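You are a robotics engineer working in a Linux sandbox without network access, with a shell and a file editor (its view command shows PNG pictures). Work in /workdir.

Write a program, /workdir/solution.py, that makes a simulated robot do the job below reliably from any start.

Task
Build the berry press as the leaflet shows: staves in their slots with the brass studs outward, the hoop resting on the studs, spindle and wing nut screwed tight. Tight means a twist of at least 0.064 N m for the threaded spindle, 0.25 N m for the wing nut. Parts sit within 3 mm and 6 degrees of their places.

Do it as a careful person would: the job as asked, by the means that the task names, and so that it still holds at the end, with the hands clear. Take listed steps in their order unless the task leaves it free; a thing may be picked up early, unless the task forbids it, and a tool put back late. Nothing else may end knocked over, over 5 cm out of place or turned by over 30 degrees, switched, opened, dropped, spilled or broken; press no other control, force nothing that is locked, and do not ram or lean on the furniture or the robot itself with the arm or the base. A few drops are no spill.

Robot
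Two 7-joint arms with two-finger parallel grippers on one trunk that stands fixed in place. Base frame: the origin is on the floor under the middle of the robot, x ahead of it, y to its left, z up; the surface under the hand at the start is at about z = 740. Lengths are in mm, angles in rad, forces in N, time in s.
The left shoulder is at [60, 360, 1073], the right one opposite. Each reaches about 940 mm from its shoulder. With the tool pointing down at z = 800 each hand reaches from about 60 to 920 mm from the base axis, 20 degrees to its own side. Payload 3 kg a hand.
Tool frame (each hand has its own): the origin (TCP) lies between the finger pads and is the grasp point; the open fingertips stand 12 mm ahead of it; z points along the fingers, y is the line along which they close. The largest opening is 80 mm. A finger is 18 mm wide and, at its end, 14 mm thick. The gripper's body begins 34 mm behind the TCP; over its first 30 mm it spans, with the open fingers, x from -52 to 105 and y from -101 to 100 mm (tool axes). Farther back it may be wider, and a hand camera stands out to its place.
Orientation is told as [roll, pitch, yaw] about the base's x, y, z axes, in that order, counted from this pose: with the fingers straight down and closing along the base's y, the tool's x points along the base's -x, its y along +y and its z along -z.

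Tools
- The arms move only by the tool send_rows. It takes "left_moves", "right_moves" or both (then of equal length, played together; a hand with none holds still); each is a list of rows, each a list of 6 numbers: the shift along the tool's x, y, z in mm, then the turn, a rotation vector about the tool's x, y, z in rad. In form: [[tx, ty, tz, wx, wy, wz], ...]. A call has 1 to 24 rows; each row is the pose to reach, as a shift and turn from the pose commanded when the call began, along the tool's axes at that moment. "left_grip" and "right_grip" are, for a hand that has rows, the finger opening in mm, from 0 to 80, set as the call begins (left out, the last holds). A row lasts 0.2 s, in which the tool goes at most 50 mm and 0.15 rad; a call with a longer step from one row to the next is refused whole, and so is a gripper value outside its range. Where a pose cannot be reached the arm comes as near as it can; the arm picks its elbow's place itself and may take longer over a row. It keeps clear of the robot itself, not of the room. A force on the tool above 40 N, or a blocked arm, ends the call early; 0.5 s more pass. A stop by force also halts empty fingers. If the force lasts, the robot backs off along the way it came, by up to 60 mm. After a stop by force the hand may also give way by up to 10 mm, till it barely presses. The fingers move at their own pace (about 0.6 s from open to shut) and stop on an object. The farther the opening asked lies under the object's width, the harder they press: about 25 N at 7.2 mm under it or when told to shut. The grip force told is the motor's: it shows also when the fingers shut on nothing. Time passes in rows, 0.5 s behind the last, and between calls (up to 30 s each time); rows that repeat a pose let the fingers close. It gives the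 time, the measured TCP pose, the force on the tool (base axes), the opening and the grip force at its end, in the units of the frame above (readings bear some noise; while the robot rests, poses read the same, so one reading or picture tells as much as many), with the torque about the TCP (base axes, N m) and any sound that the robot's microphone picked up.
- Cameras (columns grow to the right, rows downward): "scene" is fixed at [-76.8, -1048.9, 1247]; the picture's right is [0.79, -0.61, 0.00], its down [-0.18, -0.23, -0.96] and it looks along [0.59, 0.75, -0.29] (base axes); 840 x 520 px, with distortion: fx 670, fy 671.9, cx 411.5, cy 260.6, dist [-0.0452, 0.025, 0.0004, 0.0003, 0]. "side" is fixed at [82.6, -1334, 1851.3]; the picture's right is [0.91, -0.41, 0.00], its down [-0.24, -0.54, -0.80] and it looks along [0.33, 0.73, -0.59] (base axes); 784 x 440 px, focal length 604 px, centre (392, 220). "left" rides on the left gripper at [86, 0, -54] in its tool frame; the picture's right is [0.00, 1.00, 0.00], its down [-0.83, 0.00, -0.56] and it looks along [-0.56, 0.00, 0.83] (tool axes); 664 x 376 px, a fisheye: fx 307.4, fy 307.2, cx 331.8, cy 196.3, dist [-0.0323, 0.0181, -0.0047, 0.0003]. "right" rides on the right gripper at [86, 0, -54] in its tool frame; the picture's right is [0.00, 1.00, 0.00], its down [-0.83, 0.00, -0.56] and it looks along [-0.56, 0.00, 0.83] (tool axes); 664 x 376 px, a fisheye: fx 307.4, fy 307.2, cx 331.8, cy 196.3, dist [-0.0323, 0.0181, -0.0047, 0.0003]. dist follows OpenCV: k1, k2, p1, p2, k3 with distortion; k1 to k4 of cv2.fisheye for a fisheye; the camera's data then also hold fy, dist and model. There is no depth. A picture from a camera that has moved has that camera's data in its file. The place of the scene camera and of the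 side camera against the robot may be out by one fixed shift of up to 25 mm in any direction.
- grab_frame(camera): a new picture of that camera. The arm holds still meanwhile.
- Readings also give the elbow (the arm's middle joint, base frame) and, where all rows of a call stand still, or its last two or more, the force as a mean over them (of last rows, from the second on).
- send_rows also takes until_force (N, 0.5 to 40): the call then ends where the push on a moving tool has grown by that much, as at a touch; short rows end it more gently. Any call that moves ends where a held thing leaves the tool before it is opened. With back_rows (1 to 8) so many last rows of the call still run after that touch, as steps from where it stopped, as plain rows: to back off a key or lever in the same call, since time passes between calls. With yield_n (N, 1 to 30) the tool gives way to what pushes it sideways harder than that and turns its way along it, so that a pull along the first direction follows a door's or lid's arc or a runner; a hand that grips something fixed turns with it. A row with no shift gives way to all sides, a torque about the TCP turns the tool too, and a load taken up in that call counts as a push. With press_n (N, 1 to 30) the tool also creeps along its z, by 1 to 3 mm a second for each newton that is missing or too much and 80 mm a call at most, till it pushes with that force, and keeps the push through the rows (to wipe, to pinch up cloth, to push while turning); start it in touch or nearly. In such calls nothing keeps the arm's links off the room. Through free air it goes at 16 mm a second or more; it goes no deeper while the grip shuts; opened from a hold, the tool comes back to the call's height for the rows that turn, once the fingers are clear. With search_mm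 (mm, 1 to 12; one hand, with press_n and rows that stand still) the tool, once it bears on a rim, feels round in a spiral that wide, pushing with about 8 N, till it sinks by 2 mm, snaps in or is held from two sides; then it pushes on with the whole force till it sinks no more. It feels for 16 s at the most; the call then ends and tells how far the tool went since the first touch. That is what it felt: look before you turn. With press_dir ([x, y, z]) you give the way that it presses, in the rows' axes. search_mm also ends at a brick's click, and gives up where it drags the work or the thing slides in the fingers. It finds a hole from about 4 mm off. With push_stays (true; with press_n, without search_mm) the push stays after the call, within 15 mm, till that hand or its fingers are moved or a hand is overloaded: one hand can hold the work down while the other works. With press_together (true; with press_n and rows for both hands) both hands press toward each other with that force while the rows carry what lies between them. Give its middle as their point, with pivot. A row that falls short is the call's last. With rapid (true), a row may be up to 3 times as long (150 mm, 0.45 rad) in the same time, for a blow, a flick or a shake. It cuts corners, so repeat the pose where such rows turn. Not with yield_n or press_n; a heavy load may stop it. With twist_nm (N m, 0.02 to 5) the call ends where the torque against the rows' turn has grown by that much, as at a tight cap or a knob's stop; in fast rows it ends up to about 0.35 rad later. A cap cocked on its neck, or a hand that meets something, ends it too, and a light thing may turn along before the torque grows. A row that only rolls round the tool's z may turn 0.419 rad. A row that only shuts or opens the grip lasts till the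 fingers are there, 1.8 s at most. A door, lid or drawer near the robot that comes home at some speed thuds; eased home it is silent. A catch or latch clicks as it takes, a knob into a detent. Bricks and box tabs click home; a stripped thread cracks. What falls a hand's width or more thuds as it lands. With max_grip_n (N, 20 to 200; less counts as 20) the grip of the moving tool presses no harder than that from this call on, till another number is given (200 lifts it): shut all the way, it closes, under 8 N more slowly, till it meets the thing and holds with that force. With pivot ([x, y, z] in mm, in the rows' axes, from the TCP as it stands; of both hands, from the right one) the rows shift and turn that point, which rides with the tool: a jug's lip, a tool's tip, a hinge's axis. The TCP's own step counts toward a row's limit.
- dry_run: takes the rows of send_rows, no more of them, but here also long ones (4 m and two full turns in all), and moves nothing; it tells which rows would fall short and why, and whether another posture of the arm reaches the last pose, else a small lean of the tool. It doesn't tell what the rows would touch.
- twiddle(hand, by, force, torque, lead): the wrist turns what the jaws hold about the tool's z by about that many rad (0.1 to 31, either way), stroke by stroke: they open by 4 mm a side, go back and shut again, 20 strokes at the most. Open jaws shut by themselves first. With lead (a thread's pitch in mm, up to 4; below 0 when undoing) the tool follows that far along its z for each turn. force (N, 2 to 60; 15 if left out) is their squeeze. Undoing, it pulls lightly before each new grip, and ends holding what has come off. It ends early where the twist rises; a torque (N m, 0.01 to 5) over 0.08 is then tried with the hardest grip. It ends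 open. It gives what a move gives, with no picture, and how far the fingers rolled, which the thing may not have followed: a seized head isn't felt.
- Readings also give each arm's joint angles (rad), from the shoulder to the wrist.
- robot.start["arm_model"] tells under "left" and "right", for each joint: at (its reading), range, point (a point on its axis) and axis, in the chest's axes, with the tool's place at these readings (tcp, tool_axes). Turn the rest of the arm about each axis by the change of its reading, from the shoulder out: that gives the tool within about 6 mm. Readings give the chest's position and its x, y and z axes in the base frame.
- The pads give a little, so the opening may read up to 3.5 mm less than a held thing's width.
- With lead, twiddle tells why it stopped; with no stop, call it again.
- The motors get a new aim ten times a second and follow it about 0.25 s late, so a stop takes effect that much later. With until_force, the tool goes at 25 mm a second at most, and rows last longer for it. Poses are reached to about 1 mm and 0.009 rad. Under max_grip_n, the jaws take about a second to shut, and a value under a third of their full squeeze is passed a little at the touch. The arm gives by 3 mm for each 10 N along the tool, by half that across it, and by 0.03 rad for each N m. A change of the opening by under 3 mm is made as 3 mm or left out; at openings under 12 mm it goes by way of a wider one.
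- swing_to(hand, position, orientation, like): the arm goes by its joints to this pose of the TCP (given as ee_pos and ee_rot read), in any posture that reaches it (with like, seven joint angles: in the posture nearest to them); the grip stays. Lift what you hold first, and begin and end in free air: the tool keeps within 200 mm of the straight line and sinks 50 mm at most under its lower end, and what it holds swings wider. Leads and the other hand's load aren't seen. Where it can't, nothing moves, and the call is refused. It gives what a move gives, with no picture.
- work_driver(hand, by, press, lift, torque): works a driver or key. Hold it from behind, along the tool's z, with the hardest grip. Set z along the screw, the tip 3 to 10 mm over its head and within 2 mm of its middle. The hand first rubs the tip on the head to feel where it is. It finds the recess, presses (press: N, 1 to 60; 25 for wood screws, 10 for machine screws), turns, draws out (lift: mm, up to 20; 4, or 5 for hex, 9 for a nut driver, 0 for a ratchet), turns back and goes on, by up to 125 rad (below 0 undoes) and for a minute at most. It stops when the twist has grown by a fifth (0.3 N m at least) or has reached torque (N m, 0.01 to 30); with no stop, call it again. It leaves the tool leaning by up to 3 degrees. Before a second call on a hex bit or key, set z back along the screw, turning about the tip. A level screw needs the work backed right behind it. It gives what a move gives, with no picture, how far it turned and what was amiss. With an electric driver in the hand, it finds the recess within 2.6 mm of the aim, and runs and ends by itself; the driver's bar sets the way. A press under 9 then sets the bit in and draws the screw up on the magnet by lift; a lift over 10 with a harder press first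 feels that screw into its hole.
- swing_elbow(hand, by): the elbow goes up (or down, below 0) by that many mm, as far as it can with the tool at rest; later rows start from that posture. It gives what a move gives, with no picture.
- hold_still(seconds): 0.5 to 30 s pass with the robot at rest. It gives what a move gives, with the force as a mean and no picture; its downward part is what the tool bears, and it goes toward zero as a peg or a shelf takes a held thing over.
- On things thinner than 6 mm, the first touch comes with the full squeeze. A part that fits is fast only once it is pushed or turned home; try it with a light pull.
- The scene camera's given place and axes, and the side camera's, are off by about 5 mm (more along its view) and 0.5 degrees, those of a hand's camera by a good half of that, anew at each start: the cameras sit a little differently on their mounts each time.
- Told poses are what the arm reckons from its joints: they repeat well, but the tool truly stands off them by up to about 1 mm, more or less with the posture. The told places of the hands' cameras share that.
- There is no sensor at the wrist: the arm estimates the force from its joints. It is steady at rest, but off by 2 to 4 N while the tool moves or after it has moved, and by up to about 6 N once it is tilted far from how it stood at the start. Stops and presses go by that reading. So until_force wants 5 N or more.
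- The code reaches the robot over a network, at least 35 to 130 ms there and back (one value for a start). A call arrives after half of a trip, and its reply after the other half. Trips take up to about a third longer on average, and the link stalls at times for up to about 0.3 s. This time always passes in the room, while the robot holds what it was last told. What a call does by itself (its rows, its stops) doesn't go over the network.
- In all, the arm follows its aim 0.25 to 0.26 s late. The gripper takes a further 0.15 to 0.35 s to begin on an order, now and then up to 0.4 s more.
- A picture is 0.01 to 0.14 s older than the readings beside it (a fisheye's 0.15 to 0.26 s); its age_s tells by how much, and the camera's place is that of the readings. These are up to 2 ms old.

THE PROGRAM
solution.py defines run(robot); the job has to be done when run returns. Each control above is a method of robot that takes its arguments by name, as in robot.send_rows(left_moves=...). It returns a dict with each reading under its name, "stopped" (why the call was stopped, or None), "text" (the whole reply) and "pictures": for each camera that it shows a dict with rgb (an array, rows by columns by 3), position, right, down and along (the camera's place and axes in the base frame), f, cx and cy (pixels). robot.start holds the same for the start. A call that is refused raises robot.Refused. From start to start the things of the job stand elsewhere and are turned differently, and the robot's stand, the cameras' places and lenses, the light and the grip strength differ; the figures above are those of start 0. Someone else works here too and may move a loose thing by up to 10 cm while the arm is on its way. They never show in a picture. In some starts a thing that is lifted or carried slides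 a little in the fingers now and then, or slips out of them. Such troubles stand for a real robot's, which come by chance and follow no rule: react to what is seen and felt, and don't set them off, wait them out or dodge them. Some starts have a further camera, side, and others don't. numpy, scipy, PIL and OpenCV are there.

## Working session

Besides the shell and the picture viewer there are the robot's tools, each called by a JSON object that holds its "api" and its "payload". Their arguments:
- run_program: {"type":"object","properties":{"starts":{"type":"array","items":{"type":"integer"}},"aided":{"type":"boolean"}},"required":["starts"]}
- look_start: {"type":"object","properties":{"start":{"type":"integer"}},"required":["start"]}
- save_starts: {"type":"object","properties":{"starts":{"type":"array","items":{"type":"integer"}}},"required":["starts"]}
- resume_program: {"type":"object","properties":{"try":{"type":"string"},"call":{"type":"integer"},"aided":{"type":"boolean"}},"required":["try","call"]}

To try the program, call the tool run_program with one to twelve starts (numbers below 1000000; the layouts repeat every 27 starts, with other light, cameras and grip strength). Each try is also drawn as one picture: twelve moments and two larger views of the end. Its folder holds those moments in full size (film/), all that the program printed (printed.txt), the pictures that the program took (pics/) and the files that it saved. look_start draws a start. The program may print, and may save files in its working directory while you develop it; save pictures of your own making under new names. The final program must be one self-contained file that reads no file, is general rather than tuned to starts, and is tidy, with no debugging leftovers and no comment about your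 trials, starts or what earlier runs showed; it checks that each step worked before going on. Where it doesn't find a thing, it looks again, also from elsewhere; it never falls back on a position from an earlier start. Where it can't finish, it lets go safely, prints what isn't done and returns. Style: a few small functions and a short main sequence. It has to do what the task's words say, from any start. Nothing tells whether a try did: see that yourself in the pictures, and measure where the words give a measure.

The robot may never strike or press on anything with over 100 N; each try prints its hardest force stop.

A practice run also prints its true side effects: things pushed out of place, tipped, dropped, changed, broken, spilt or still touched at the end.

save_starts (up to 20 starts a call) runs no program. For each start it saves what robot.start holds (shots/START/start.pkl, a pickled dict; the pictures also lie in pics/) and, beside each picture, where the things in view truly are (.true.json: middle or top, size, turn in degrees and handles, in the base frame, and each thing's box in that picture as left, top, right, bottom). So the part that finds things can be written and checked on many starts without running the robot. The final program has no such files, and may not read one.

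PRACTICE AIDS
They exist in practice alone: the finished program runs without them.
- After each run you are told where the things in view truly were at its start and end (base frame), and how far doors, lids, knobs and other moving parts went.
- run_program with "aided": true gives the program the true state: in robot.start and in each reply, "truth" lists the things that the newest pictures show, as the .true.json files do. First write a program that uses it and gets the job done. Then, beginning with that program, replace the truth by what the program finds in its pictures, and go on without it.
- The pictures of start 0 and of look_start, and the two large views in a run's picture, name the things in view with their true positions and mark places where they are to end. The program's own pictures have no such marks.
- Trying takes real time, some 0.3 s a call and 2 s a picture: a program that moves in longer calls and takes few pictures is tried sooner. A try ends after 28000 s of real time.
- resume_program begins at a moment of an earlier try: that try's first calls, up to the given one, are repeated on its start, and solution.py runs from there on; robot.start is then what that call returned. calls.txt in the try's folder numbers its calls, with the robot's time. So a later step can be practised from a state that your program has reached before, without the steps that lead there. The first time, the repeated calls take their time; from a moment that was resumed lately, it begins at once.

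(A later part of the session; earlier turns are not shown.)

```bash
cd /workdir && cat src/a_geometry.py src/b_things.py
```

```text
"""Builds the berry press. Lengths are in mm, angles in rad; a pose is a 4 x 4 matrix."""
import collections
import functools
import itertools

import cv2
import numpy as np
from numpy.linalg import inv, norm
from scipy.spatial.transform import Rotation

PI = np.pi
AFAR = np.array([0, 1000, 0])
STILL = np.eye(4)
DOWN = np.diag([-1.0, 1, -1, 1])


# ---------------------------------------------------------------- poses and solids

def pose(position=(0, 0, 0), turn=(0, 0, 0)):
    matrix = np.eye(4)
    matrix[:3, :3] = cv2.Rodrigues(np.array(turn, float))[0]
    matrix[:3, 3] = position
    return matrix


def shift(x=0, y=0, z=0):
    return pose((x, y, z))


def turn(x=0, y=0, z=0):
    return pose(turn=(x, y, z))


def moved(frame, points):
    return points @ frame[:3, :3].T + frame[:3, 3]


def unit(vector):
    return vector / (norm(vector) + 1e-9)


def as_row(step):
    return np.r_[step[:3, 3], Rotation.from_matrix(step[:3, :3]).as_rotvec()]


def differ(first, second, distance, angle):
    step = as_row(inv(first) @ second)
    return norm(step[:3]) > distance or norm(step[3:]) > angle


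def around(count):
    return np.arange(count) * 2 * PI / count


def line(start, end, step):
    """Edge elements along a line; each is a point and a second one just beside it."""
    start, span = np.array(start, float), np.subtract(end, start)
    count = max(1, int(norm(span) / step))
    shares = (np.arange(count)[:, None] + [1, 1.01]) / (count + 1)
    return start + shares[..., None] * span


def circle(radius, z, step):
    angles = around(max(12, int(2 * PI * radius / step)))[:, None] + [0, 0.01]
    return np.stack([radius * np.cos(angles), radius * np.sin(angles), np.full_like(angles, z)], -1)


def rectangle(left, right, half, z, step):
    return chain([(left, -half, z), (right, -half, z), (right, half, z), (left, half, z), (left, -half, z)], step)


def chain(corners, step):
    return np.vstack([line(a, b, step) for a, b in zip(corners, corners[1:])])


class Box:
    def __init__(self, *spans, at=STILL):
        self.spans, self.at, self.back = np.sort(np.array(spans, float)), at, inv(at)
        self.points = self.edges(AFAR, 5)[:, 0]

    def own_axes(self, points):
        return points

    def distance(self, points):
        """Signed distance of points from the surface."""
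        local = self.own_axes(moved(self.back, points))
        beyond = np.maximum(self.spans[:, 0] - local, local - self.spans[:, 1])
        return norm(np.maximum(beyond, 0), axis=-1) + np.minimum(beyond.max(-1), 0)

    def crossing(self, start, rays, spans):
        near, far = np.sort([(bound - start) / (rays + 1e-9) for bound in spans.T], 0)
        return near.max(-1), far.min(-1)

    def entry(self, eye, rays):
        """How far from the eye each ray gets in under the surface; infinite where it passes by."""
        near, far = self.crossing(moved(self.back, eye), rays @ self.at[:3, :3], self.spans + (0.25, -0.25))
        return np.where((near < far) & (near > 0), near, np.inf)

    def edges(self, eye, step):
        pairs = itertools.combinations(itertools.product(*self.spans), 2)
        return moved(self.at, np.vstack([line(a, b, step) for a, b in pairs if np.not_equal(a, b).sum() == 1]))


class Tube(Box):
    """Given by its span of radii and its span of heights; a rod's radii start below zero."""

    def own_axes(self, points):
        return np.stack([np.hypot(points[..., 0], points[..., 1]), points[..., 2]], -1)

    def crossing(self, start, rays, spans):
        near, far = super().crossing(start[2:], rays[..., 2:], spans[1:])
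        pace = norm(rays[..., :2], axis=-1) + 1e-9
        nearest = -rays[..., :2] @ start[:2] / pace
        hole, wall = [np.sqrt(np.maximum(max(r, 0) ** 2 - start[:2] @ start[:2] + nearest ** 2, 0)) for r in spans[0]]
        near = np.maximum(near, (nearest - wall) / pace)
        return np.where(abs(near * pace - nearest) < hole, (nearest + hole) / pace, near), np.minimum(far, (nearest + wall) / pace)

    def edges(self, eye, step):
        radii, heights = self.spans
        x, y, _ = moved(self.back, eye)
        grazing = np.arccos(min(1, radii[1] / np.hypot(x, y)))
        side = line((radii[1], 0, heights[0]), (radii[1], 0, heights[1]), max(step, np.ptp(heights) / 20))
        sides = [moved(turn(z=np.arctan2(y, x) + angle), side) for angle in (grazing, -grazing)]
        return moved(self.at, np.vstack([circle(r, z, step) for r in radii if r > 0 for z in heights] + sides))


class Shape:
    """A thing made of solids. Blunt solids show no edges, marks are further edges, texture serves the rough search only."""

    def __init__(self, *sharp, blunt=(), marks=(), texture=(), step=3):
        self.sharp, self.solids, self.marks, self.texture, self.step = sharp, [*sharp, *blunt], list(marks), list(texture), step
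        self.points = np.vstack([solid.points for solid in self.solids] or [mark[:, 0] for mark in marks])
        self.middle = (self.points.min(0) + self.points.max(0)) / 2

    def core(self):
        """Some points well inside the thing."""
        points = np.random.default_rng(0).uniform(self.points.min(0), self.points.max(0), (9000, 3))
        return points[self.distance(points) < -1][:50]

    def distance(self, points):
        return np.min([solid.distance(points) for solid in self.solids], 0)

    def outline(self, eye, rough=False):
        """The edge elements that the thing itself does not hide from the eye."""
        edges = np.vstack([solid.edges(eye, self.step) for solid in self.sharp] + self.marks + self.texture * rough)
        edges = edges[::len(edges) // 200 + 1] if rough else edges
        ranges = norm(edges[:, 0] - eye, axis=1)
        rays = (edges[:, 0] - eye) / ranges[:, None]
        return edges[np.min([solid.entry(eye, rays) for solid in self.solids] + [ranges], 0) >= ranges]


def gap(shape, place, obstacles):
    """The least distance between a shape and any of the (shape, pose) pairs."""
    return min([min(other.distance(moved(inv(at) @ place, shape.points)).min(),
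                    shape.distance(moved(inv(place) @ at, other.points)).min()) for other, at in obstacles] + [100])


# ---------------------------------------------------------------- the kit and the gripper

Grip = collections.namedtuple("Grip", "tool width cost")
Kind = collections.namedtuple("Kind", "name shape colour rests grips twins")


def rod(radius, bottom, top, at=STILL):
    return Tube((-radius, radius), (bottom, top), at=at)


def spun(count, *places, span=2 * PI):
    return [turn(z=span * k / count) @ place for place in places or [STILL] for k in range(count)]


def grips(width, places, leans):
    """Tool poses in a thing's axes; leans maps each lean (above zero the camera rises) to its cost."""
    return [Grip(place @ turn(y=lean) @ DOWN, width, cost) for place in places for lean, cost in leans.items()]


def stretched(width, height):
    """Grips at the end of the arm's reach: well leaned, and a little short of the thing's middle."""
    return grips(width, spun(24, shift(6, 0, height)), {0.8: 6, 0.95: 7})


def flip(length):
    return shift(z=length) @ turn(y=PI)


def sideways(width, length, place, cost=3):
    """Grips that take a round thing lying on its side, and can stand it on either end."""
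    return grips(width, [end @ side @ place for end in (STILL, flip(length)) for side in spun(2)], {-1.05: cost, -0.8: cost})


def lying(height, middle, tip=turn(y=PI / 2)):
    return shift(z=height) @ tip @ shift(z=-middle)


def both_sides(opening):
    return [np.diag([1, side, 1, 1]) @ shift(y=opening / 2) for side in (1, -1)]


@functools.cache
def fingers(opening):
    blocks = ((-9, 9), (0, 14), (-7, 11)), ((-10, 10), (5, 18), (-16, -6)), ((-11, 11), (5, 27), (-40, -16))
    return Shape(blunt=[Box(*spans, at=side) for spans in blocks for side in both_sides(opening)])


@functools.cache
def gripper(opening):
    return Shape(blunt=[*fingers(opening).solids, Box((-22, 22), (-103, 103), (-60, -34)), Box((-32, 32), (-103, 103), (-105, -60)),
                        Box((-52, -22), (-22, 22), (-84, -44)), Box((72, 112), (-16, 16), (-85, -45)),
                        Box((30, 75), (-8, 8), (-105, -68)), rod(48, -260, -105)])


def pads(opening):
    rims = [(8.8, 2, 9.23), (8.85, 9.54, 9.23), (9.7, 9.25, -5.37)], [(7.7, 9.03, -5.6), (-6.65, 7.47, -7.25), (-6.9, 2, -7)]
    return Shape(marks=[moved(shift(y=0.27) @ side, chain(rim, 1.1)) for rim in rims for side in both_sides(opening)])


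GREY, OAK, DARK, BRASS, RED = (1, 1, 1.14, 0.08), (1.35, 1, 0.73, 0.1), (1.35, 1, 0.92, 0.12), (1.2, 1, 0.58, 0.17), (2.7, 1, 1.05, 0.2)
UPRIGHT = {0: 0, 0.25: 1, -0.25: 1, 0.5: 2, -0.5: 2}
ROUND = spun(16)

BENCH = Shape(*[Box((-149, 149), (126 * s, 404 * s), (0, 10)) for s in (1, -1)],
              *[Box((x - 16, x + 16), (135, 395), (10, 20)) for x in (-120, -60)],
              Tube((7.5, 16), (10, 34), at=shift(105, -360)), rod(5, 10, 24, shift(12, -365)),
              Box((-124, -61), (-372, -354), (10, 19.3)), step=6)
TABLE_AND_LEAFLET = Shape(blunt=[Box((-400, 400), (-700, 700), (-50, 0)),
                                 Box((0, 80), (-160, 330), (0, 300), at=shift(245) @ turn(y=0.35))])
TABLE_EDGE = -200
RACK = [shift(x, y, 10) @ turn(z=PI) for x in (-121, -61) for y in range(161, 370, 52)]
SOCKET = shift(105, -360, 10)

SLOTS = spun(10, turn(z=PI / 10) @ shift(51.17, 0, 34))
SPOUT = rod(6, 0, 30, shift(86, 0, 33) @ turn(y=PI / 2 + 0.2))
PAN = Kind("pan", Shape(
    blunt=[Tube((82.2, 86), (20, 54)), Tube((41.7, 62.1), (20, 52.2)), rod(86, 20, 33.4), rod(68, 0, 20), SPOUT],
    marks=[circle(r, z, 5) for r, z in ((86, 54), (82.2, 54), (62.1, 52.2), (41.7, 52.2), (6.6, 33.4))]
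    + [moved(slot, rectangle(-5.48, 5.48, 13.1, 18.2, 4)) for slot in SLOTS]),
    None, [STILL], grips(3, spun(24, *[shift(87.5, 0, 54) @ turn(z=s * PI / 2) for s in (1, -1)]), {0: 0}), [STILL])
SPINDLE = Kind("spindle", Shape(rod(6, 3, 165), rod(4.9, 0, 168), step=1.5), GREY, [STILL, *spun(40, lying(6, 84), span=PI)],
               grips(12, spun(16, shift(z=155)), UPRIGHT) + sideways(12, 168, shift(-6, 0, 128)), ROUND + spun(16, flip(168)))
STRAINER = Kind("strainer disc", Shape(Tube((6.7, 40.5), (0, 2.8)), Tube((6.7, 11), (2.8, 22)), step=2), GREY, [STILL],
                grips(22, spun(16, shift(z=18.5)), {0.8: 0, 0.65: 3, 0.3: 5, 0: 4}) + stretched(22, 20), ROUND)
SPRING = Kind("spring", Shape(Tube((7.3, 11.2), (1.5, 54.5)), blunt=[Tube((8.8, 9.8), (0, 56))],
                              texture=[circle(11.3, z, 2.5) for z in range(6, 52, 5)], step=2), GREY,
              [STILL, *spun(14, lying(11.3, 28), span=PI)],
              grips(23, spun(16, shift(z=44)), {0: 0, -0.25: 1, 0.25: 2, -0.5: 2}) + stretched(23, 46)
              + sideways(23, 56, shift(-4, 0, 34)) + sideways(23, 56, shift(-4, 0, 20), 5) + sideways(23, 56, shift(-4, 0, 48), 5)
              + grips(56, [shift(-4, 0, 28) @ turn(y=-PI / 2) @ turn(z=side * PI / 2) for side in (1, -1)], {0: 4, 0.8: 5}),
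              ROUND + spun(16, flip(56)))
STAVE = Kind("stave", Shape(Box((-5, 5), (-12.5, 12.5), (0, 94)), rod(4, 5, 13, shift(z=75) @ turn(y=PI / 2)),
                            blunt=[Box((-5, 1.5), (-10.5, 10.5), (94, 100))], marks=[rectangle(-5, 1.5, 10.5, 100, 1.5)]), OAK,
             spun(16) + spun(40, lying(5, 50, turn(y=-PI / 2)), lying(10.3, 50, turn(y=PI / 2 - 0.11)),
                             *[lying(12.5, 50, turn(x=side * PI / 2)) for side in (1, -1)]),
             grips(25, [shift(2, 0, 93) @ turn(z=PI)], {-0.27: 0}) + grips(25, [shift(z=93)], {0: 2})
             + grips(25, [shift(3, 0, 100) @ turn(z=PI)], {-0.2: 4, 0: 7}) + grips(25, [shift(1, 0, 100)], {0: 6})
             + grips(25, spun(2, shift(-8.5, 0, 88)), {-0.8: 8, -1: 9}) + grips(10, spun(2, turn(z=PI / 2) @ shift(-4, 0, 94)), {-0.8: 8, -1: 9}),
             [STILL])
HOOP = Kind("hoop", Shape(Tube((59.5, 62), (0, 16)), *[Box((-5, 5), (62 * s, 83 * s), (0, 16)) for s in (1, -1)], step=4), None,
            spun(12, span=PI), grips(10, spun(2, shift(0, 74, 14) @ turn(z=-PI / 2)), {0: 0, -0.25: 1.5, 0.25: 1.5})
            + grips(2.5, spun(6, *[shift(60.75, 0, 14) @ turn(z=side * PI / 2) for side in (1, -1)]), {0: 6, 0.25: 7, -0.25: 7}), spun(2))
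PLATE = Kind("pressure plate", Shape(Tube((6.8, 44.3), (0, 14)), Tube((6.8, 12), (14, 30)), step=2), OAK, [STILL],
             grips(24, spun(16, shift(z=27.5)), UPRIGHT) + stretched(24, 29), ROUND)
SPACER = Kind("spacer", Shape(Tube((7.4, 23), (0, 16)), step=2), DARK, [STILL, *spun(10, lying(23, 8), span=PI)],
              grips(46, spun(16, shift(z=14)), UPRIGHT) + stretched(46, 16) + sideways(46, 16, shift(-2, 0, 9)), ROUND + spun(16, flip(16)))
WASHER = Kind("washer", Shape(Tube((7.2, 15), (0, 4)), step=1.5), BRASS, [STILL],
              grips(30, spun(16, shift(z=6)), {0: 0}), ROUND)
NUT = Kind("wing nut", Shape(Tube((6.3, 12), (0, 20)), *[Box((11.4 * s, 27 * s), (-3.6, 3.6), (5.6, 25)) for s in (1, -1)], step=1.5),
           RED, spun(10, span=PI) + spun(20, lying(12, 12, turn(x=PI / 2))),
           grips(56, spun(2, shift(z=18) @ turn(z=PI / 2)), UPRIGHT)
           + grips(56, spun(2, *[turn(z=PI / 2 + roll) @ shift(-3, 0, 17) for roll in (0, -0.17, 0.17)]), {-0.8: 3, -1.05: 4}), ROUND)
```

```bash
cd /workdir && cat src/c_vision.py src/d_hand.py
```

```text
# ---------------------------------------------------------------- vision

class View:
    """One picture of a hand camera, with the pose and opening of that hand."""

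    def __init__(self, picture, tool, opening, mount, tint):
        self.tool, self.opening, self.camera, self.tint = tool, round(opening), tool @ mount, tint
        self.focus = np.array([picture["f"], picture["fy"]], np.float32)
        self.centre = np.array([picture["cx"], picture["cy"]], np.float32)
        self.lens = [float(k) for k in picture["dist"]]
        light = (picture["rgb"].astype(np.float32) / 255) ** 2.2
        self.light = cv2.GaussianBlur(light * (0.15 / np.percentile(light[:, 100:-100, 0], 50)), (0, 0), 0.6)
        self.field = np.zeros(light.shape[:2], np.float32)
        cv2.circle(self.field, (light.shape[1] // 2, light.shape[0] // 2), 322, 1e6, -1)
        self.field[:4] = self.field[-4:] = self.field[:, :20] = self.field[:, -20:] = 0
        self.depth = self.field

    def edginess(self):
        """Eight layers, one for each direction: how clearly an edge runs that way near each pixel."""
        shade = np.sqrt(self.light + 0.003)
        right, down = cv2.Sobel(shade, -1, 1, 0), cv2.Sobel(shade, -1, 0, 1)
        strength = norm(np.hypot(right, down), axis=2) + 1e-6
        layers = [cv2.dilate(np.minimum(strength / 0.25, 1) * (norm(down * np.cos(a) - right * np.sin(a), axis=2) / strength) ** 8,
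                             np.ones((3, 3))) for a in around(8) / 2]
        return layers - np.mean(layers, 0) / 2

    @functools.lru_cache(4)
    def likeness(self, colour):
        """How near each pixel's hue is to a colour, which is told against the boards' own and with a tolerance."""
        if colour is None:
            return np.ones_like(self.field)
        shade = np.sqrt(cv2.GaussianBlur(self.light, (0, 0), 1) / self.tint + 1e-5)
        angle = np.arccos(np.minimum(shade @ colour[:3] / norm(shade, axis=2) / norm(colour[:3]), 1))
        return (1 / (1 + (angle / colour[3] / 1.4) ** 4)).astype(np.float32)

    def pixels(self, points):
        """Where points given in the camera's axes lie in the picture."""
        radius = np.hypot(points[..., 0], points[..., 1]) + 1e-6
        angle = np.arctan2(radius, points[..., 2])
        square, (a, b, c, d) = np.minimum(angle * angle, 2), self.lens
        scale = angle * (1 + square * (a + square * (b + square * (c + square * d)))) / radius
        return points[..., :2] * scale[..., None] * self.focus + self.centre

    def read(self, image, pixels, *layer):
        column = np.clip(pixels[..., 0] + 0.5, 0, self.field.shape[1] - 1).astype(int)
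        row = np.clip(pixels[..., 1] + 0.5, 0, self.field.shape[0] - 1).astype(int)
        return image[(*layer, row, column)]

    def at(self, image, points):
        return self.read(image, self.pixels(moved(inv(self.camera), points)))

    def rays(self):
        """The line of sight of each pixel, in the camera's axes."""
        spots = (np.indices(self.field.shape)[::-1].transpose(1, 2, 0) - self.centre) / self.focus
        radius, angles = norm(spots, axis=2, keepdims=True) + 1e-9, np.linspace(0, 1.5, 60)
        radii = (self.pixels(np.c_[np.sin(angles), 0 * angles, np.cos(angles)]) - self.centre)[:, 0] / self.focus[0]
        angle = np.interp(radius, radii, angles)
        return np.dstack([spots / radius * np.sin(angle), np.cos(angle)])

    def behind(self, things, masks=()):
        """Notes how far one sees past the fingers and these (shape, pose) pairs; masks also hide what lies just before them."""
        self.depth = self.field.copy()
        for lead, (shape, place) in [*itertools.product([-6], [(fingers(self.opening), self.tool), *things]), *itertools.product([60], masks)]:
            camera = inv(place) @ self.camera
            for solid in shape.solids:
                pixels = self.pixels(moved(inv(camera), solid.points))
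                (left, top), (right, bottom) = np.maximum([pixels.min(0) - 2, pixels.max(0) + 3], 0).astype(int)
                area = np.s_[top:bottom, left:right]
                self.depth[area] = np.minimum(self.depth[area], solid.entry(camera[:3, 3], self.rays[area] @ camera[:3, :3].T) - lead)
        self.depth = cv2.erode(self.depth, np.ones((3, 3)))
        return self

    def match(self, edges, window):
        """For edge elements in the camera's axes: the nearest edge in the picture, its normal and strength."""
        ends = self.pixels(edges)
        spot, along = ends[:, 0], ends[:, 1] - ends[:, 0]
        along /= norm(along, axis=1, keepdims=True) + 1e-12
        across = along[:, ::-1] * (-1, 1)
        steps = np.arange(-window - 1, window + 1.01, 0.25)
        grid = spot[:, None] + across[:, None] * steps[:, None]
        profile = np.mean([cv2.remap(self.light, (grid + side * along[:, None]).astype(np.float32), None, cv2.INTER_CUBIC)
                           for side in (-1.5, 0, 1.5)], 0)
        level = np.sqrt(np.maximum(profile.mean(1, keepdims=True), 0) + 0.003)
        slope = 11 * norm((profile[:, 4:] - profile[:, :-4]) / level, axis=2)
        before, middle, after, steps = slope[:, :-2], slope[:, 1:-1], slope[:, 2:], steps[3:-3]
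        peaks = (middle >= before) & (middle > after) & (middle > 0.25)
        best = np.arange(len(spot)), (peaks * np.minimum(middle, 1.2) * np.exp(-(steps / window) ** 2)).argmax(1)
        bend = np.minimum(before[best] - 2 * middle[best] + after[best], -1e-9)
        offset = steps[best[1]] + 0.25 * np.clip(0.5 * (before[best] - after[best]) / bend, -1, 1)
        return spot + across * offset[:, None], across, peaks[best] * np.minimum(middle[best], 1)

    def visible(self, shape, place):
        """The edge elements of a thing, placed in the camera's axes, that the picture can show."""
        edges = shape.outline(inv(place)[:3, 3])
        points = moved(place, edges[:, 0])
        return edges[self.read(self.depth, self.pixels(points)) > norm(points, axis=1)]

    def scan(self, shape, guesses, reach, colour=None, axes=STILL):
        """Slides each guess by up to reach along the x and y of axes. Gives (score, pose) pairs, the best first."""
        found = []
        for guess in guesses:
            place = inv(self.camera) @ guess
            edges = moved(place, shape.outline(inv(place)[:3, 3], rough=True))
            along = np.diff(self.pixels(edges), axis=1)[:, 0]
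            layer = np.round(np.arctan2(along[:, 1], along[:, 0]) * 8 / PI).astype(int) % 8
            steps = np.linspace(-reach, reach, 2 * int(110 * reach / norm(moved(place, shape.middle)) + 0.9) + 1)
            shifts = np.array(list(itertools.product(steps, steps))) @ axes[:3, :2].T
            slid = (shifts @ self.camera[:3, :3])[:, None]
            pixels = self.pixels((edges[:, 0] + slid).astype(np.float32))
            shown = self.read(self.depth, pixels) > norm(edges[:, 0], axis=1)
            scores = np.where(shown, self.read(self.edginess, pixels, layer), 0.15).mean(1)
            if colour:
                scores *= np.minimum(1, 0.2 + self.read(self.likeness(colour), self.pixels(moved(place, shape.core) + slid)).mean(1))
            found.append((scores.max(), pose(shifts[scores.argmax()]) @ guess))
        return sorted(found, key=lambda pair: -pair[0])

    def settle(self, kind, guesses, reach, spread, axes=STILL):
        """Finds a thing near one of the guesses; spread tells how far it may shift and turn along the axes."""
        score, guess = self.scan(kind.shape, guesses, reach, kind.colour, axes)[0]
        frame = axes.copy()
        frame[:3, 3] = moved(guess, kind.shape.middle)
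        return Sighting(score, *refine(self, kind.shape, guess, spread, frame))


Sighting = collections.namedtuple("Sighting", "score agreement place")


def fit(sightings, spread, windows=(4, 2.5, 1.5, 1.5)):
    """Finds the values x that lay the shapes' edges on the pictures' edges.

    A sighting is (view, shape, place), where place(x) is the shape's pose in the camera's axes;
    spread tells how far each value is expected to lie from zero. Gives x and the share of edges that agree.
    """
    spread = np.array(spread, float)
    x = np.zeros(len(spread))
    for window in windows:
        found = []
        for view, shape, place in sightings:
            edges = view.visible(shape, place(x * spread))
            if len(edges) < 12:
                return x * spread, 0
            found.append((view, place, edges[:, 0], *view.match(moved(place(x * spread), edges), window)))
        strength = np.concatenate([entry[-1] for entry in found])

        def misses(x):
            return np.concatenate([((view.pixels(moved(place(x * spread), points)) - spots) * across).sum(1)
                                   for view, place, points, spots, across, _ in found])

        for _ in range(3):
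            miss = misses(x)
            slopes = np.array([(misses(x + nudge) - miss) / 1e-3 for nudge in 1e-3 * np.eye(len(x))])
            weighted = slopes * strength / (1 + (4 * miss / window) ** 2) / 0.6 ** 2
            x = x - np.linalg.solve(weighted @ slopes.T + np.eye(len(x)), weighted @ miss + x)
    return x * spread, np.mean(np.minimum(2 * strength, 1) / (1 + (misses(x) / 0.7) ** 4))


def refine(view, shape, guess, spread, frame, **options):
    """Corrects a thing's pose by shifts and turns along the axes of frame. Gives the agreement and the pose."""
    ahead, rest = inv(view.camera) @ frame, inv(frame) @ guess
    x, agreement = fit([(view, shape, lambda x: ahead @ pose(x[:3], x[3:]) @ rest)], spread, **options)
    return agreement, frame @ pose(x[:3], x[3:]) @ rest
# ---------------------------------------------------------------- the hands

Load = collections.namedtuple("Load", "thing hold width origin")


def swing_and_yaw(tool):
    """Splits an orientation into its lean from straight down and its turn about the vertical."""
    axis = np.cross([0, 0, -1], tool[:3, 2])
    swing = unit(axis) * np.arctan2(norm(axis), -tool[2, 2])
    upright = inv(pose(turn=swing)) @ tool @ DOWN
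    return swing, np.arctan2(upright[1, 0], upright[0, 0])


def at_height(tool, z):
    return shift(z=z - tool[2, 3]) @ tool


def rolled(tool, angle, step):
    """Poses that only roll the tool round its z, and then come to rest."""
    count = int(abs(angle) / step) + 1
    return [tool @ turn(z=angle * min(row / count, 1)) for row in range(1, count + 2)]


class Hand:
    REACH, FLANGE, OFFSET, LIMB = 715, 207, 88, 385

    def __init__(self, robot, side):
        self.robot, self.side, self.sign = robot, side, 1 if side == "left" else -1
        self.read(robot.start)
        self.aim, self.tint, self.load = self.tool, np.ones(3), None
        self.shoulder = np.add(robot.start["chest position"], robot.start["arm_model"][side]["point"][0])
        self.home = pose(self.shoulder + (440, 120 * self.sign, -20)) @ DOWN
        picture = robot.start["pictures"][side]
        axes = Rotation.from_matrix(np.transpose([picture[axis] for axis in ("right", "down", "along")]))
        self.mount = inv(self.tool) @ pose(picture["position"], axes.as_rotvec())

    def read(self, reply):
        axes = Rotation.from_euler("xyz", reply[self.side + "_ee_rot"])
        self.tool = pose(reply[self.side + "_ee_pos"], axes.as_rotvec()) @ DOWN
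        self.opening = reply[self.side + "_width"]
        self.wound = self.sign * (reply[self.side + "_joint angles"][6] + PI / 4)
        return reply

    def posture(self, tool):
        """For a pose of the tool: the wrist's place, how well it is bent, and the last joint's turn from mid range."""
        flange = tool[:3, 3] - self.FLANGE * tool[:3, 2]
        half = (self.shoulder - flange) / 2
        elbow = half + (0, 0, np.sqrt(max(0, self.LIMB ** 2 - half @ half)))
        inward, forearm = unit(half @ tool[:3, :2]), unit(elbow) @ tool[:3, :2]
        wound = (np.arctan2(forearm[1], forearm[0]) + self.sign * PI / 4 + PI) % (2 * PI) - PI
        return flange + self.OFFSET * tool[:3, :2] @ inward, forearm @ inward, wound

    def strain(self, tool):
        """What a pose of the tool costs the arm: near zero if easy, infinite if out of reach."""
        wrist, bend, wound = self.posture(tool)
        stretch = norm(wrist - self.shoulder)
        if stretch > self.REACH or bend < 0.05 or tool[2, 2] > -0.3:
            return np.inf
        return (max(0, stretch - 670) / 22) ** 2 + (max(0, 0.5 - bend) / 0.25) ** 2 + 0.1 * wound ** 2 + (wound / 2.4) ** 6

    def path(self, start, target, pace=45):
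        """Poses along the straight line, one for each row, turning the way that the wrist allows."""
        (swing, yaw), (end_swing, end_yaw) = swing_and_yaw(start), swing_and_yaw(target)
        spin = (end_yaw - yaw + PI) % (2 * PI) - PI
        if abs(spin) > 0.3:
            spin += 2 * PI * np.round((self.posture(target)[2] - self.wound - spin) / (2 * PI))
        way = target[:3, 3] - start[:3, 3]
        count = int(max(norm(way) / pace, (abs(spin) + norm(end_swing - swing)) / 0.145)) + 1
        return [pose(start[:3, 3] + way * share, swing + (end_swing - swing) * share) @ turn(z=yaw + spin * share) @ DOWN
                for share in np.arange(1, count + 1) / count]

    def send(self, poses, grip=None, **options):
        """Runs through the poses, one row each. Tells why that was cut short, if it was."""
        if grip is not None:
            options[self.side + "_grip"] = float(np.clip(grip, 0, 80))
        for first in range(0, len(poses), 24):
            rows = poses[first:first + 24]
            options[self.side + "_moves"] = [as_row(inv(self.aim) @ row).tolist() for row in rows]
            stopped = self.read(self.robot.send_rows(**options))["stopped"]
            lag = as_row(inv(rows[-1]) @ self.tool)
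            self.aim = self.tool if stopped or norm(lag[:3]) > 2.5 or norm(lag[3:]) > 0.025 else rows[-1]
            if stopped or norm(lag[:3]) > 12:
                return stopped or "out of reach"

    def move(self, *targets, pace=45, **options):
        """Goes to the poses along straight lines, coming to rest at each corner."""
        rows = []
        for start, target in zip((self.aim, *targets), targets):
            rows += rows[-1:] + self.path(start, target, pace)
        return self.send(rows, **options)

    def steer(self, target, point):
        """Goes to a pose so exactly that a point given in the tool's axes is off by a few tenths at most."""
        self.move(target, target, pace=10)
        for gain in (1, 0.8, 0.7, 0.7, 0.7):
            miss = moved(target, point) - moved(self.tool, point)
            if norm(miss[:2]) < 0.3:
                break
            aim = pose(gain * np.clip(miss, -2, 2)) @ self.aim
            self.send([shift(z=6) @ aim, aim, aim, aim])

    def set_fingers(self, opening):
        self.send([self.aim], grip=opening)

    def holds(self, width):
        return max(width - 4.5, 0.6) < self.opening < width + 3

    def look(self):
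        self.read(self.robot.hold_still(seconds=0.5))
        picture = self.robot.grab_frame(camera=self.side)["pictures"][self.side]
        return View(picture, self.tool, self.opening, self.mount, self.tint)
```

```bash
cd /workdir && cat src/e_scene.py src/f_plan.py
```

```text
# ---------------------------------------------------------------- where things are

LOOSE = (3, 3, 4, 0.08, 0.08, 0.1)
LEVEL = (2, 2, 0.7, 0, 0, 0.05)
SURVEY = (-100, -265), (70, -265), (-90, 265), (70, 265), (-130, -430), (100, -430), (-130, -60), (120, -90), (-110, 430), (100, 90)


class Stuck(Exception):
    pass


class Thing:
    def __init__(self, kind, place=None):
        self.kind, self.place = kind, place


def wobbles(kind, place, tip=0.2):
    """A pose, and the same turned and tipped a little about the thing's middle."""
    middle = pose(moved(place, kind.shape.middle))
    tips = [STILL] + [turn(tip * np.cos(a), tip * np.sin(a)) for a in around(8) if tip]
    turns = (0, -0.06, 0.06, -0.12, 0.12) if len(kind.rests) > 1 else (0,)
    return [middle @ tipped @ turn(z=angle) @ inv(middle) @ place for tipped in tips for angle in turns]


def convinces(kind, seen):
    """The coils of the spring show as stripes rather than as an outline."""
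    return seen.agreement > 0.5 or kind is SPRING and seen.score > 0.38


def unrolled(kind, place):
    """A round thing that lies on its side, told with its y level."""
    if kind not in (SPRING, SPINDLE, SPACER) or abs(place[2, 2]) > 0.7:
        return place
    return place @ turn(z=np.arctan2(-place[2, 1], -place[2, 0]))


class Scene:
    def __init__(self, robot):
        self.hands = Hand(robot, "left"), Hand(robot, "right")
        self.bench, self.pan = None, Thing(PAN)
        self.things, self.fitted = [self.pan], []

    def add(self, kind, place=None):
        self.things.append(Thing(kind, place))
        return self.things[-1]

    def besides(self, *left_out):
        return [(thing.kind.shape, thing.place) for thing in self.things if thing not in left_out and thing.place is not None]

    def around(self, thing):
        return [(BENCH, self.bench), *self.besides(thing)]

    def grounded(self, view, kind, place):
        """Slides a guess along the line of sight onto whatever part of the bench lies under it."""
        middle = moved(place, kind.shape.middle)
        ray = middle - view.camera[:3, 3]
        for height in (19.3, 10, 0):
            step = ray * (height - 5) / ray[2]
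            if BENCH.distance(np.r_[moved(inv(self.bench), middle + step)[:2], height - 1]) < 0:
                break
        return pose(step) @ place

    def search(self, view, thing):
        """Seeks a thing all over the part of the table that the picture shows well."""
        kind = thing.kind
        view.behind([], self.besides(thing))
        likely = cv2.dilate(view.likeness(kind.colour) * (view.depth == view.field.max()), np.ones((90, 90))) * (view.field > 0)
        view.behind([(BENCH, self.bench)], self.besides(thing))
        spots = [self.bench @ shift(x, y, 5) for x in range(TABLE_EDGE + 10, 200, 64) for y in range(-576, 577, 64)]
        spots = [spot for spot in spots if norm((spot - view.camera)[:3, 3]) < 480 and view.at(likely, spot[:3, 3]) > 0.6]
        guesses = view.scan(kind.shape, [spot @ rest for spot in spots for rest in kind.rests], 32, kind.colour)[:5]
        found = [self.locate(view, kind, self.grounded(view, kind, guess), 7) for _, guess in guesses]
        return max(found, key=lambda seen: seen.score * seen.agreement, default=Sighting(0, 0, None))

    def flat(self, kind, place):
        """The nearest pose in which a thing rests flat on the table or the bench."""
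        up = place[:3, :3] @ max((rest[2, :3] for rest in kind.rests), key=lambda up: up @ place[2, :3])
        middle, axis = pose(moved(place, kind.shape.middle)), np.cross(up, [0, 0, 1])
        place = middle @ pose(turn=unit(axis) * np.arctan2(norm(axis), up[2])) @ inv(middle) @ place
        points = moved(inv(self.bench) @ place, kind.shape.points)
        floors = [z for z in (19.3, 10) if np.mean(BENCH.distance(points * (1, 1, 0) + (0, 0, z - 1)) < 0) > 0.5]
        return shift(z=max(floors, default=0) - points[:, 2].min()) @ place

    def locate(self, view, kind, guess, reach):
        """Finds a loose thing near a guess: flat on its support, unless the picture clearly shows it tipped."""
        level = view.settle(kind, wobbles(kind, self.flat(kind, guess), 0), reach, LEVEL)
        tipped = level if kind is SPRING else view.settle(kind, wobbles(kind, guess), reach, LOOSE)
        return tipped if tipped.agreement > level.agreement + 0.08 else level

    def note(self, thing, place):
        for fitted in self.fitted if thing is self.pan else ():
            fitted.place = place @ inv(thing.place) @ fitted.place
        thing.place = unrolled(thing.kind, place)

    def follow(self, view, thing):
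        """Corrects a thing's pose from a picture. Tells whether it still is about where it was."""
        kind = thing.kind
        view.behind(self.around(thing))
        if kind in (PAN, SPINDLE, STAVE) and thing.place[2, 2] > 0.99:
            seen = view.settle(kind, [thing.place], 12, LEVEL)
        else:
            seen = self.locate(view, kind, thing.place, 12)
        if convinces(kind, seen):
            self.note(thing, seen.place)
        return convinces(kind, seen)

    def sees_pan(self, view):
        return len(view.behind(self.around(self.pan)).visible(PAN.shape, inv(view.camera) @ self.pan.place)) > 90

    def route(self, hand, start, target, load):
        """Poses that lead up, across and down, over everything on the way."""
        points = np.vstack([gripper(80).points, moved(load.hold, load.thing.kind.shape.points)]) if load else gripper(80).points
        way = [start] + hand.path(start, target)
        hang = max(-(points @ row[2, :3]).min() for row in way)
        tops = [moved(place, shape.points)[:, 2].max() for shape, place in self.besides(load and load.thing)
                if min(norm((row - place)[:2, 3]) for row in way) < 190]
        height = max(tops + [self.bench[2, 3] + 90]) + 15 + hang
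        return [at_height(tool, max(height, tool[2, 3])) for tool in (start, target)] + [target]

    def park(self, hand):
        if norm((hand.aim - hand.home)[:3, 3]) > 20:
            hand.move(*self.route(hand, hand.aim, hand.home, hand.load))

    def go(self, hand, target, grip=None):
        """Takes a hand to a pose, after the other one has made room. Tells why that was cut short, if it was."""
        self.park(self.hands[hand is self.hands[0]])
        if not differ(hand.aim, target, 20, 0.15):
            return hand.move(target, grip=grip)
        up, *onward = self.route(hand, hand.aim, target, hand.load)
        return hand.move(up) or hand.move(*onward, grip=grip)

    def look_at(self, point, height=255):
        """Takes a picture of a point of the table with the hand that has it easier."""
        hand = min(self.hands, key=lambda hand: norm(point - hand.shoulder))
        way = (point - hand.shoulder)[:2]
        x, y = hand.shoulder[:2] + unit(way) * np.clip(norm(way) - 50, 400, 740)
        self.go(hand, shift(x, y, self.bench[2, 3] + height) @ turn(z=np.arctan2(way[1], way[0])) @ DOWN, grip=80)
        return hand.look()

    def find(self, things, first=()):
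        """Looks from one place after another till all the things are found; doubtful finds get a closer look."""
        spots = [*first, *[moved(self.bench, np.array([x, y, 0])) for x, y in SURVEY]]
        spots, doubts = [(spot, 255) for spot in spots], []
        for thing in things:
            thing.place = None
        while missing := [thing for thing in things if thing.place is None]:
            if not spots:
                raise Stuck(f"the {missing[0].kind.name} is nowhere to be seen")
            view = self.look_at(*spots.pop(0))
            for thing in missing:
                seen = self.search(view, thing)
                if seen.score > 0.52 and seen.agreement > 0.53:
                    self.note(thing, seen.place)
                elif seen.score > 0.42 and all(norm(seen.place[:3, 3] - doubt) > 40 for doubt in doubts):
                    doubts.append(seen.place[:3, 3])
                    spots.insert(1, (doubts[-1], 170))

    def find_again(self, thing):
        """For a thing that does not show where it was: looks at that place from elsewhere, and then all around."""
        point = thing.place[:3, 3]
        if thing is self.pan:
            self.find_pan(point)
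        elif not self.follow(self.look_at(point, 200), thing):
            self.find([thing], [point])

    def measure_mount(self, hand):
        """Finds how a camera sits on its hand from where it sees the finger pads."""
        view = hand.look()
        shape = pads(hand.opening)
        guess = view.scan(shape, [view.tool @ shift(z=z) for z in range(-16, 17)], 16, axes=view.tool)[0][1]
        agreement, place = refine(view, shape, guess, (3, 3, 3, 0.005, 0.005, 0.005), view.camera)
        if agreement < 0.6:
            raise Stuck(f"the {hand.side} camera does not show the fingers")
        hand.mount = inv(place) @ view.camera
        view.camera = view.tool @ hand.mount
        return view

    def find_bench(self, hand):
        """Finds the two boards, and measures their colour as this hand's camera shows it."""
        for x, y in ((600, 280), (660, 150), (600, 400)):
            hand.move(at_height(hand.home, hand.aim[2, 3]), pose(hand.shoulder * (1, 0, 1) + (x, hand.sign * (360 - y), -50)) @ DOWN)
            view = hand.look().behind([])
            guesses = [shift(x, y, 740) @ turn(z=angle) for x in (680, 780) for y in range(-200, 201, 100)
                       for angle in np.arange(-0.15, 0.16, 0.03)]
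            guess = view.scan(BENCH, guesses, 50)[0][1]
            agreement, place = refine(view, BENCH, guess, (5, 5, 3, 0, 0, 0.03), guess, windows=(8, 5, 3, 2, 1.5))
            if agreement > 0.5:
                self.bench = place
                shades = view.at(view.light, moved(place, BENCH.core))[view.at(view.depth, moved(place, BENCH.core)) > 1000]
                hand.tint = np.median(shades / shades[:, 1:2], 0)
                return
        raise Stuck("the boards are nowhere to be seen")

    def find_pan(self, point):
        """Finds the pan: first its middle, then its slots, then which way the spout points."""
        for offset in ((-60, 0, 0), (-60, 90, 0), (-60, -90, 0), (-170, 0, 0)):
            view = self.look_at(point + offset).behind(self.besides(self.pan, *self.fitted))
            guesses = [self.bench @ shift(x, y) for x in range(-170, 200, 60) for y in range(-180, 181, 60)]
            middle = view.scan(PAN.shape, guesses, 30)[0][1]
            seen = view.settle(PAN, [middle @ twist for twist in spun(12, span=PI / 5)], 4, LEVEL)
            if seen.agreement > 0.6 and seen.score > 0.5:
                grey = lambda place: view.at(view.likeness(GREY), moved(place, SPOUT.at[:3, 3] + np.outer(range(6, 26), SPOUT.at[:3, 2]))).mean()
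                return self.note(self.pan, max((seen.place @ twist for twist in spun(10)),
                                               key=lambda place: grey(place) - max(grey(place @ shift(y=side)) for side in (14, -14))))
        raise Stuck("the pan is nowhere to be seen")

    def calibrate(self, hand, own_pads):
        """Sets a camera's mount exactly: seen from three sides, the pan has to come out in one place."""
        views = []
        for yaw in (0.3, -0.9, -2.1):
            self.go(hand, pose(self.pan.place[:3, 3] + (0, 0, 190)) @ turn(z=hand.sign * yaw) @ shift(-45) @ DOWN, grip=80)
            views.append(hand.look())
            if not self.follow(views[-1], self.pan):
                return False
        camera = lambda x: inv(hand.mount @ pose(x[:3], x[3:6]))
        pan = lambda x: self.pan.place @ pose(x[6:9], x[9:])
        x, _ = fit([(own_pads, pads(80), camera)] + [(view, PAN.shape, lambda x, view=view: camera(x) @ inv(view.tool) @ pan(x)) for view in views],
                   (2, 2, 2, 0.005, 0.005, 0.005, 2, 2, 2, 0, 0, 0.02))
        hand.mount, self.pan.place = inv(camera(x)), pan(x)
        return True


# ---------------------------------------------------------------- choosing grips

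Plan = collections.namedtuple("Plan", "cost hand thing grip goal")
PLAY = 14
HOVER = shift(z=-50)


def floor_gap(scene, tool, opening):
    points = moved(inv(scene.bench) @ tool, gripper(opening).points)
    return min(BENCH.distance(points).min(), TABLE_AND_LEAFLET.distance(points).min())


def room(scene, hand, tool, opening, thing):
    """How far gripper and wrist stay from everything but that thing."""
    near = [(shape, place) for shape, place in scene.besides(thing) if norm((place - tool)[:3, 3]) < 380]
    wrist = hand.posture(tool)[0]
    wrist_gaps = [shape.distance(moved(inv(place), wrist)) - 68 for shape, place in near + [(TABLE_AND_LEAFLET, scene.bench)]]
    return min(gap(gripper(opening), tool, near), *wrist_gaps)


def crowding(scene, hand, tool, opening, thing):
    """What it costs to have the hand there: zero if it is well clear, infinite if it would bump into something."""
    floor = floor_gap(scene, tool, opening)
    free = room(scene, hand, tool, opening, thing) if floor > -4 else 0
    return np.inf if free < 0.8 else 4 * max(0, 1 - free / 14) ** 2 + 0.5 * max(0, 1 - floor) ** 2


def best_plan(scene, things, goals):
    """The cheapest way to take one of the things to one of the goals, or None."""
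    options = []
    for hand, thing in itertools.product(scene.hands, things):
        for number, grip in enumerate(thing.kind.grips):
            cost = grip.cost + hand.strain(thing.place @ grip.tool) + norm((hand.aim - thing.place @ grip.tool)[:3, :3]) / 8
            if cost < np.inf:
                options += [(cost + hand.strain(goal @ grip.tool), hand, thing, number, goal) for goal in goals]

    @functools.cache
    def taking(hand, thing, number):
        grip = thing.kind.grips[number]
        tool = thing.place @ grip.tool
        cost = crowding(scene, hand, tool, grip.width + PLAY, thing)
        return cost if cost == np.inf else cost + crowding(scene, hand, tool @ HOVER, grip.width + PLAY, thing)

    best = Plan(np.inf, *[None] * 4)
    for cost, hand, thing, number, goal in sorted(options, key=lambda option: option[0]):
        grip = thing.kind.grips[number]
        if cost >= best.cost:
            break
        if cost + taking(hand, thing, number) < best.cost:
            corners = scene.route(hand, thing.place @ grip.tool, goal @ grip.tool, Load(thing, inv(grip.tool), grip.width, None))[:2]
            cost += taking(hand, thing, number) + sum(hand.strain(corner) for corner in corners) / 4
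            if cost < best.cost:
                cost += crowding(scene, hand, goal @ grip.tool, grip.width + PLAY, thing)
                best = min(best, Plan(cost, hand, thing, grip, goal), key=lambda plan: plan.cost)
    return best if best.hand else None


def stands_free(scene, thing, place):
    """Whether a thing would stand there wholly on one surface, and clear of everything else."""
    points = moved(inv(scene.bench) @ place, thing.kind.shape.points)
    floor = points[:, 2].min()
    under = BENCH.distance(points * (1, 1, 0) + (0, 0, 5))
    even = under.max() < -3 if floor > 5 else under.min() > 8
    return (even and floor < 15 and BENCH.distance(points + (0, 0, 9)).min() > 8
            and gap(thing.kind.shape, place, scene.besides(thing)) > 20)


def stopovers(scene, thing, goals):
    """Poses at some free spot that a hand can take a thing to, and from which one can take it on to a goal."""
    kind, middle = thing.kind, moved(thing.place, thing.kind.shape.middle)
    spots = [scene.bench @ shift(x, y) for x in range(-150, 121, 30) for y in range(-450, 451, 30)]
    reach = lambda spot: min(norm((spot[:3, 3] - hand.shoulder)[:2]) for hand in scene.hands)
    spots = sorted(spots, key=lambda spot: norm((spot[:3, 3] - middle)[:2]) + 2 * max(0, reach(spot) - 640))[:70]
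    for attitude, spot in itertools.product((STILL, pose(-middle) @ thing.place), spots):
        stands = [stand for twist in spun(12) if stands_free(scene, thing, stand := scene.flat(kind, spot @ twist @ attitude))]
        if best_plan(scene, [thing], stands):
            stands = [stand for stand in stands if best_plan(scene, [Thing(kind, stand)], goals)]
            if best_plan(scene, [thing], stands):
                return stands
    return []


def work_place(scene):
    """Where on the table the pan is best within reach of both hands, and can be drawn to without touching anything."""
    start = scene.pan.place
    others = scene.besides(scene.pan)

    def stretch(spot):
        left, right = [norm((spot[:3, 3] - hand.shoulder)[:2]) for hand in scene.hands]
        return (max(left + 50, right) - 600) + abs(moved(inv(scene.bench), spot[:3, 3])[1]) / 4

    spots = [scene.bench @ shift(x, y) for x in range(TABLE_EDGE + 85, 100, 12) for y in range(-36, 37, 12)]
    for spot in sorted(spots, key=stretch):
        way = (spot - start)[:3, 3] * (1, 1, 0)
        if all(gap(PAN.shape, pose(way * share) @ start, others) > margin for share, margin in ((1, 18), (0.8, 12), (0.6, 10), (0.4, 6), (0.2, 3))):
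            return pose(way) @ start
    return start
```

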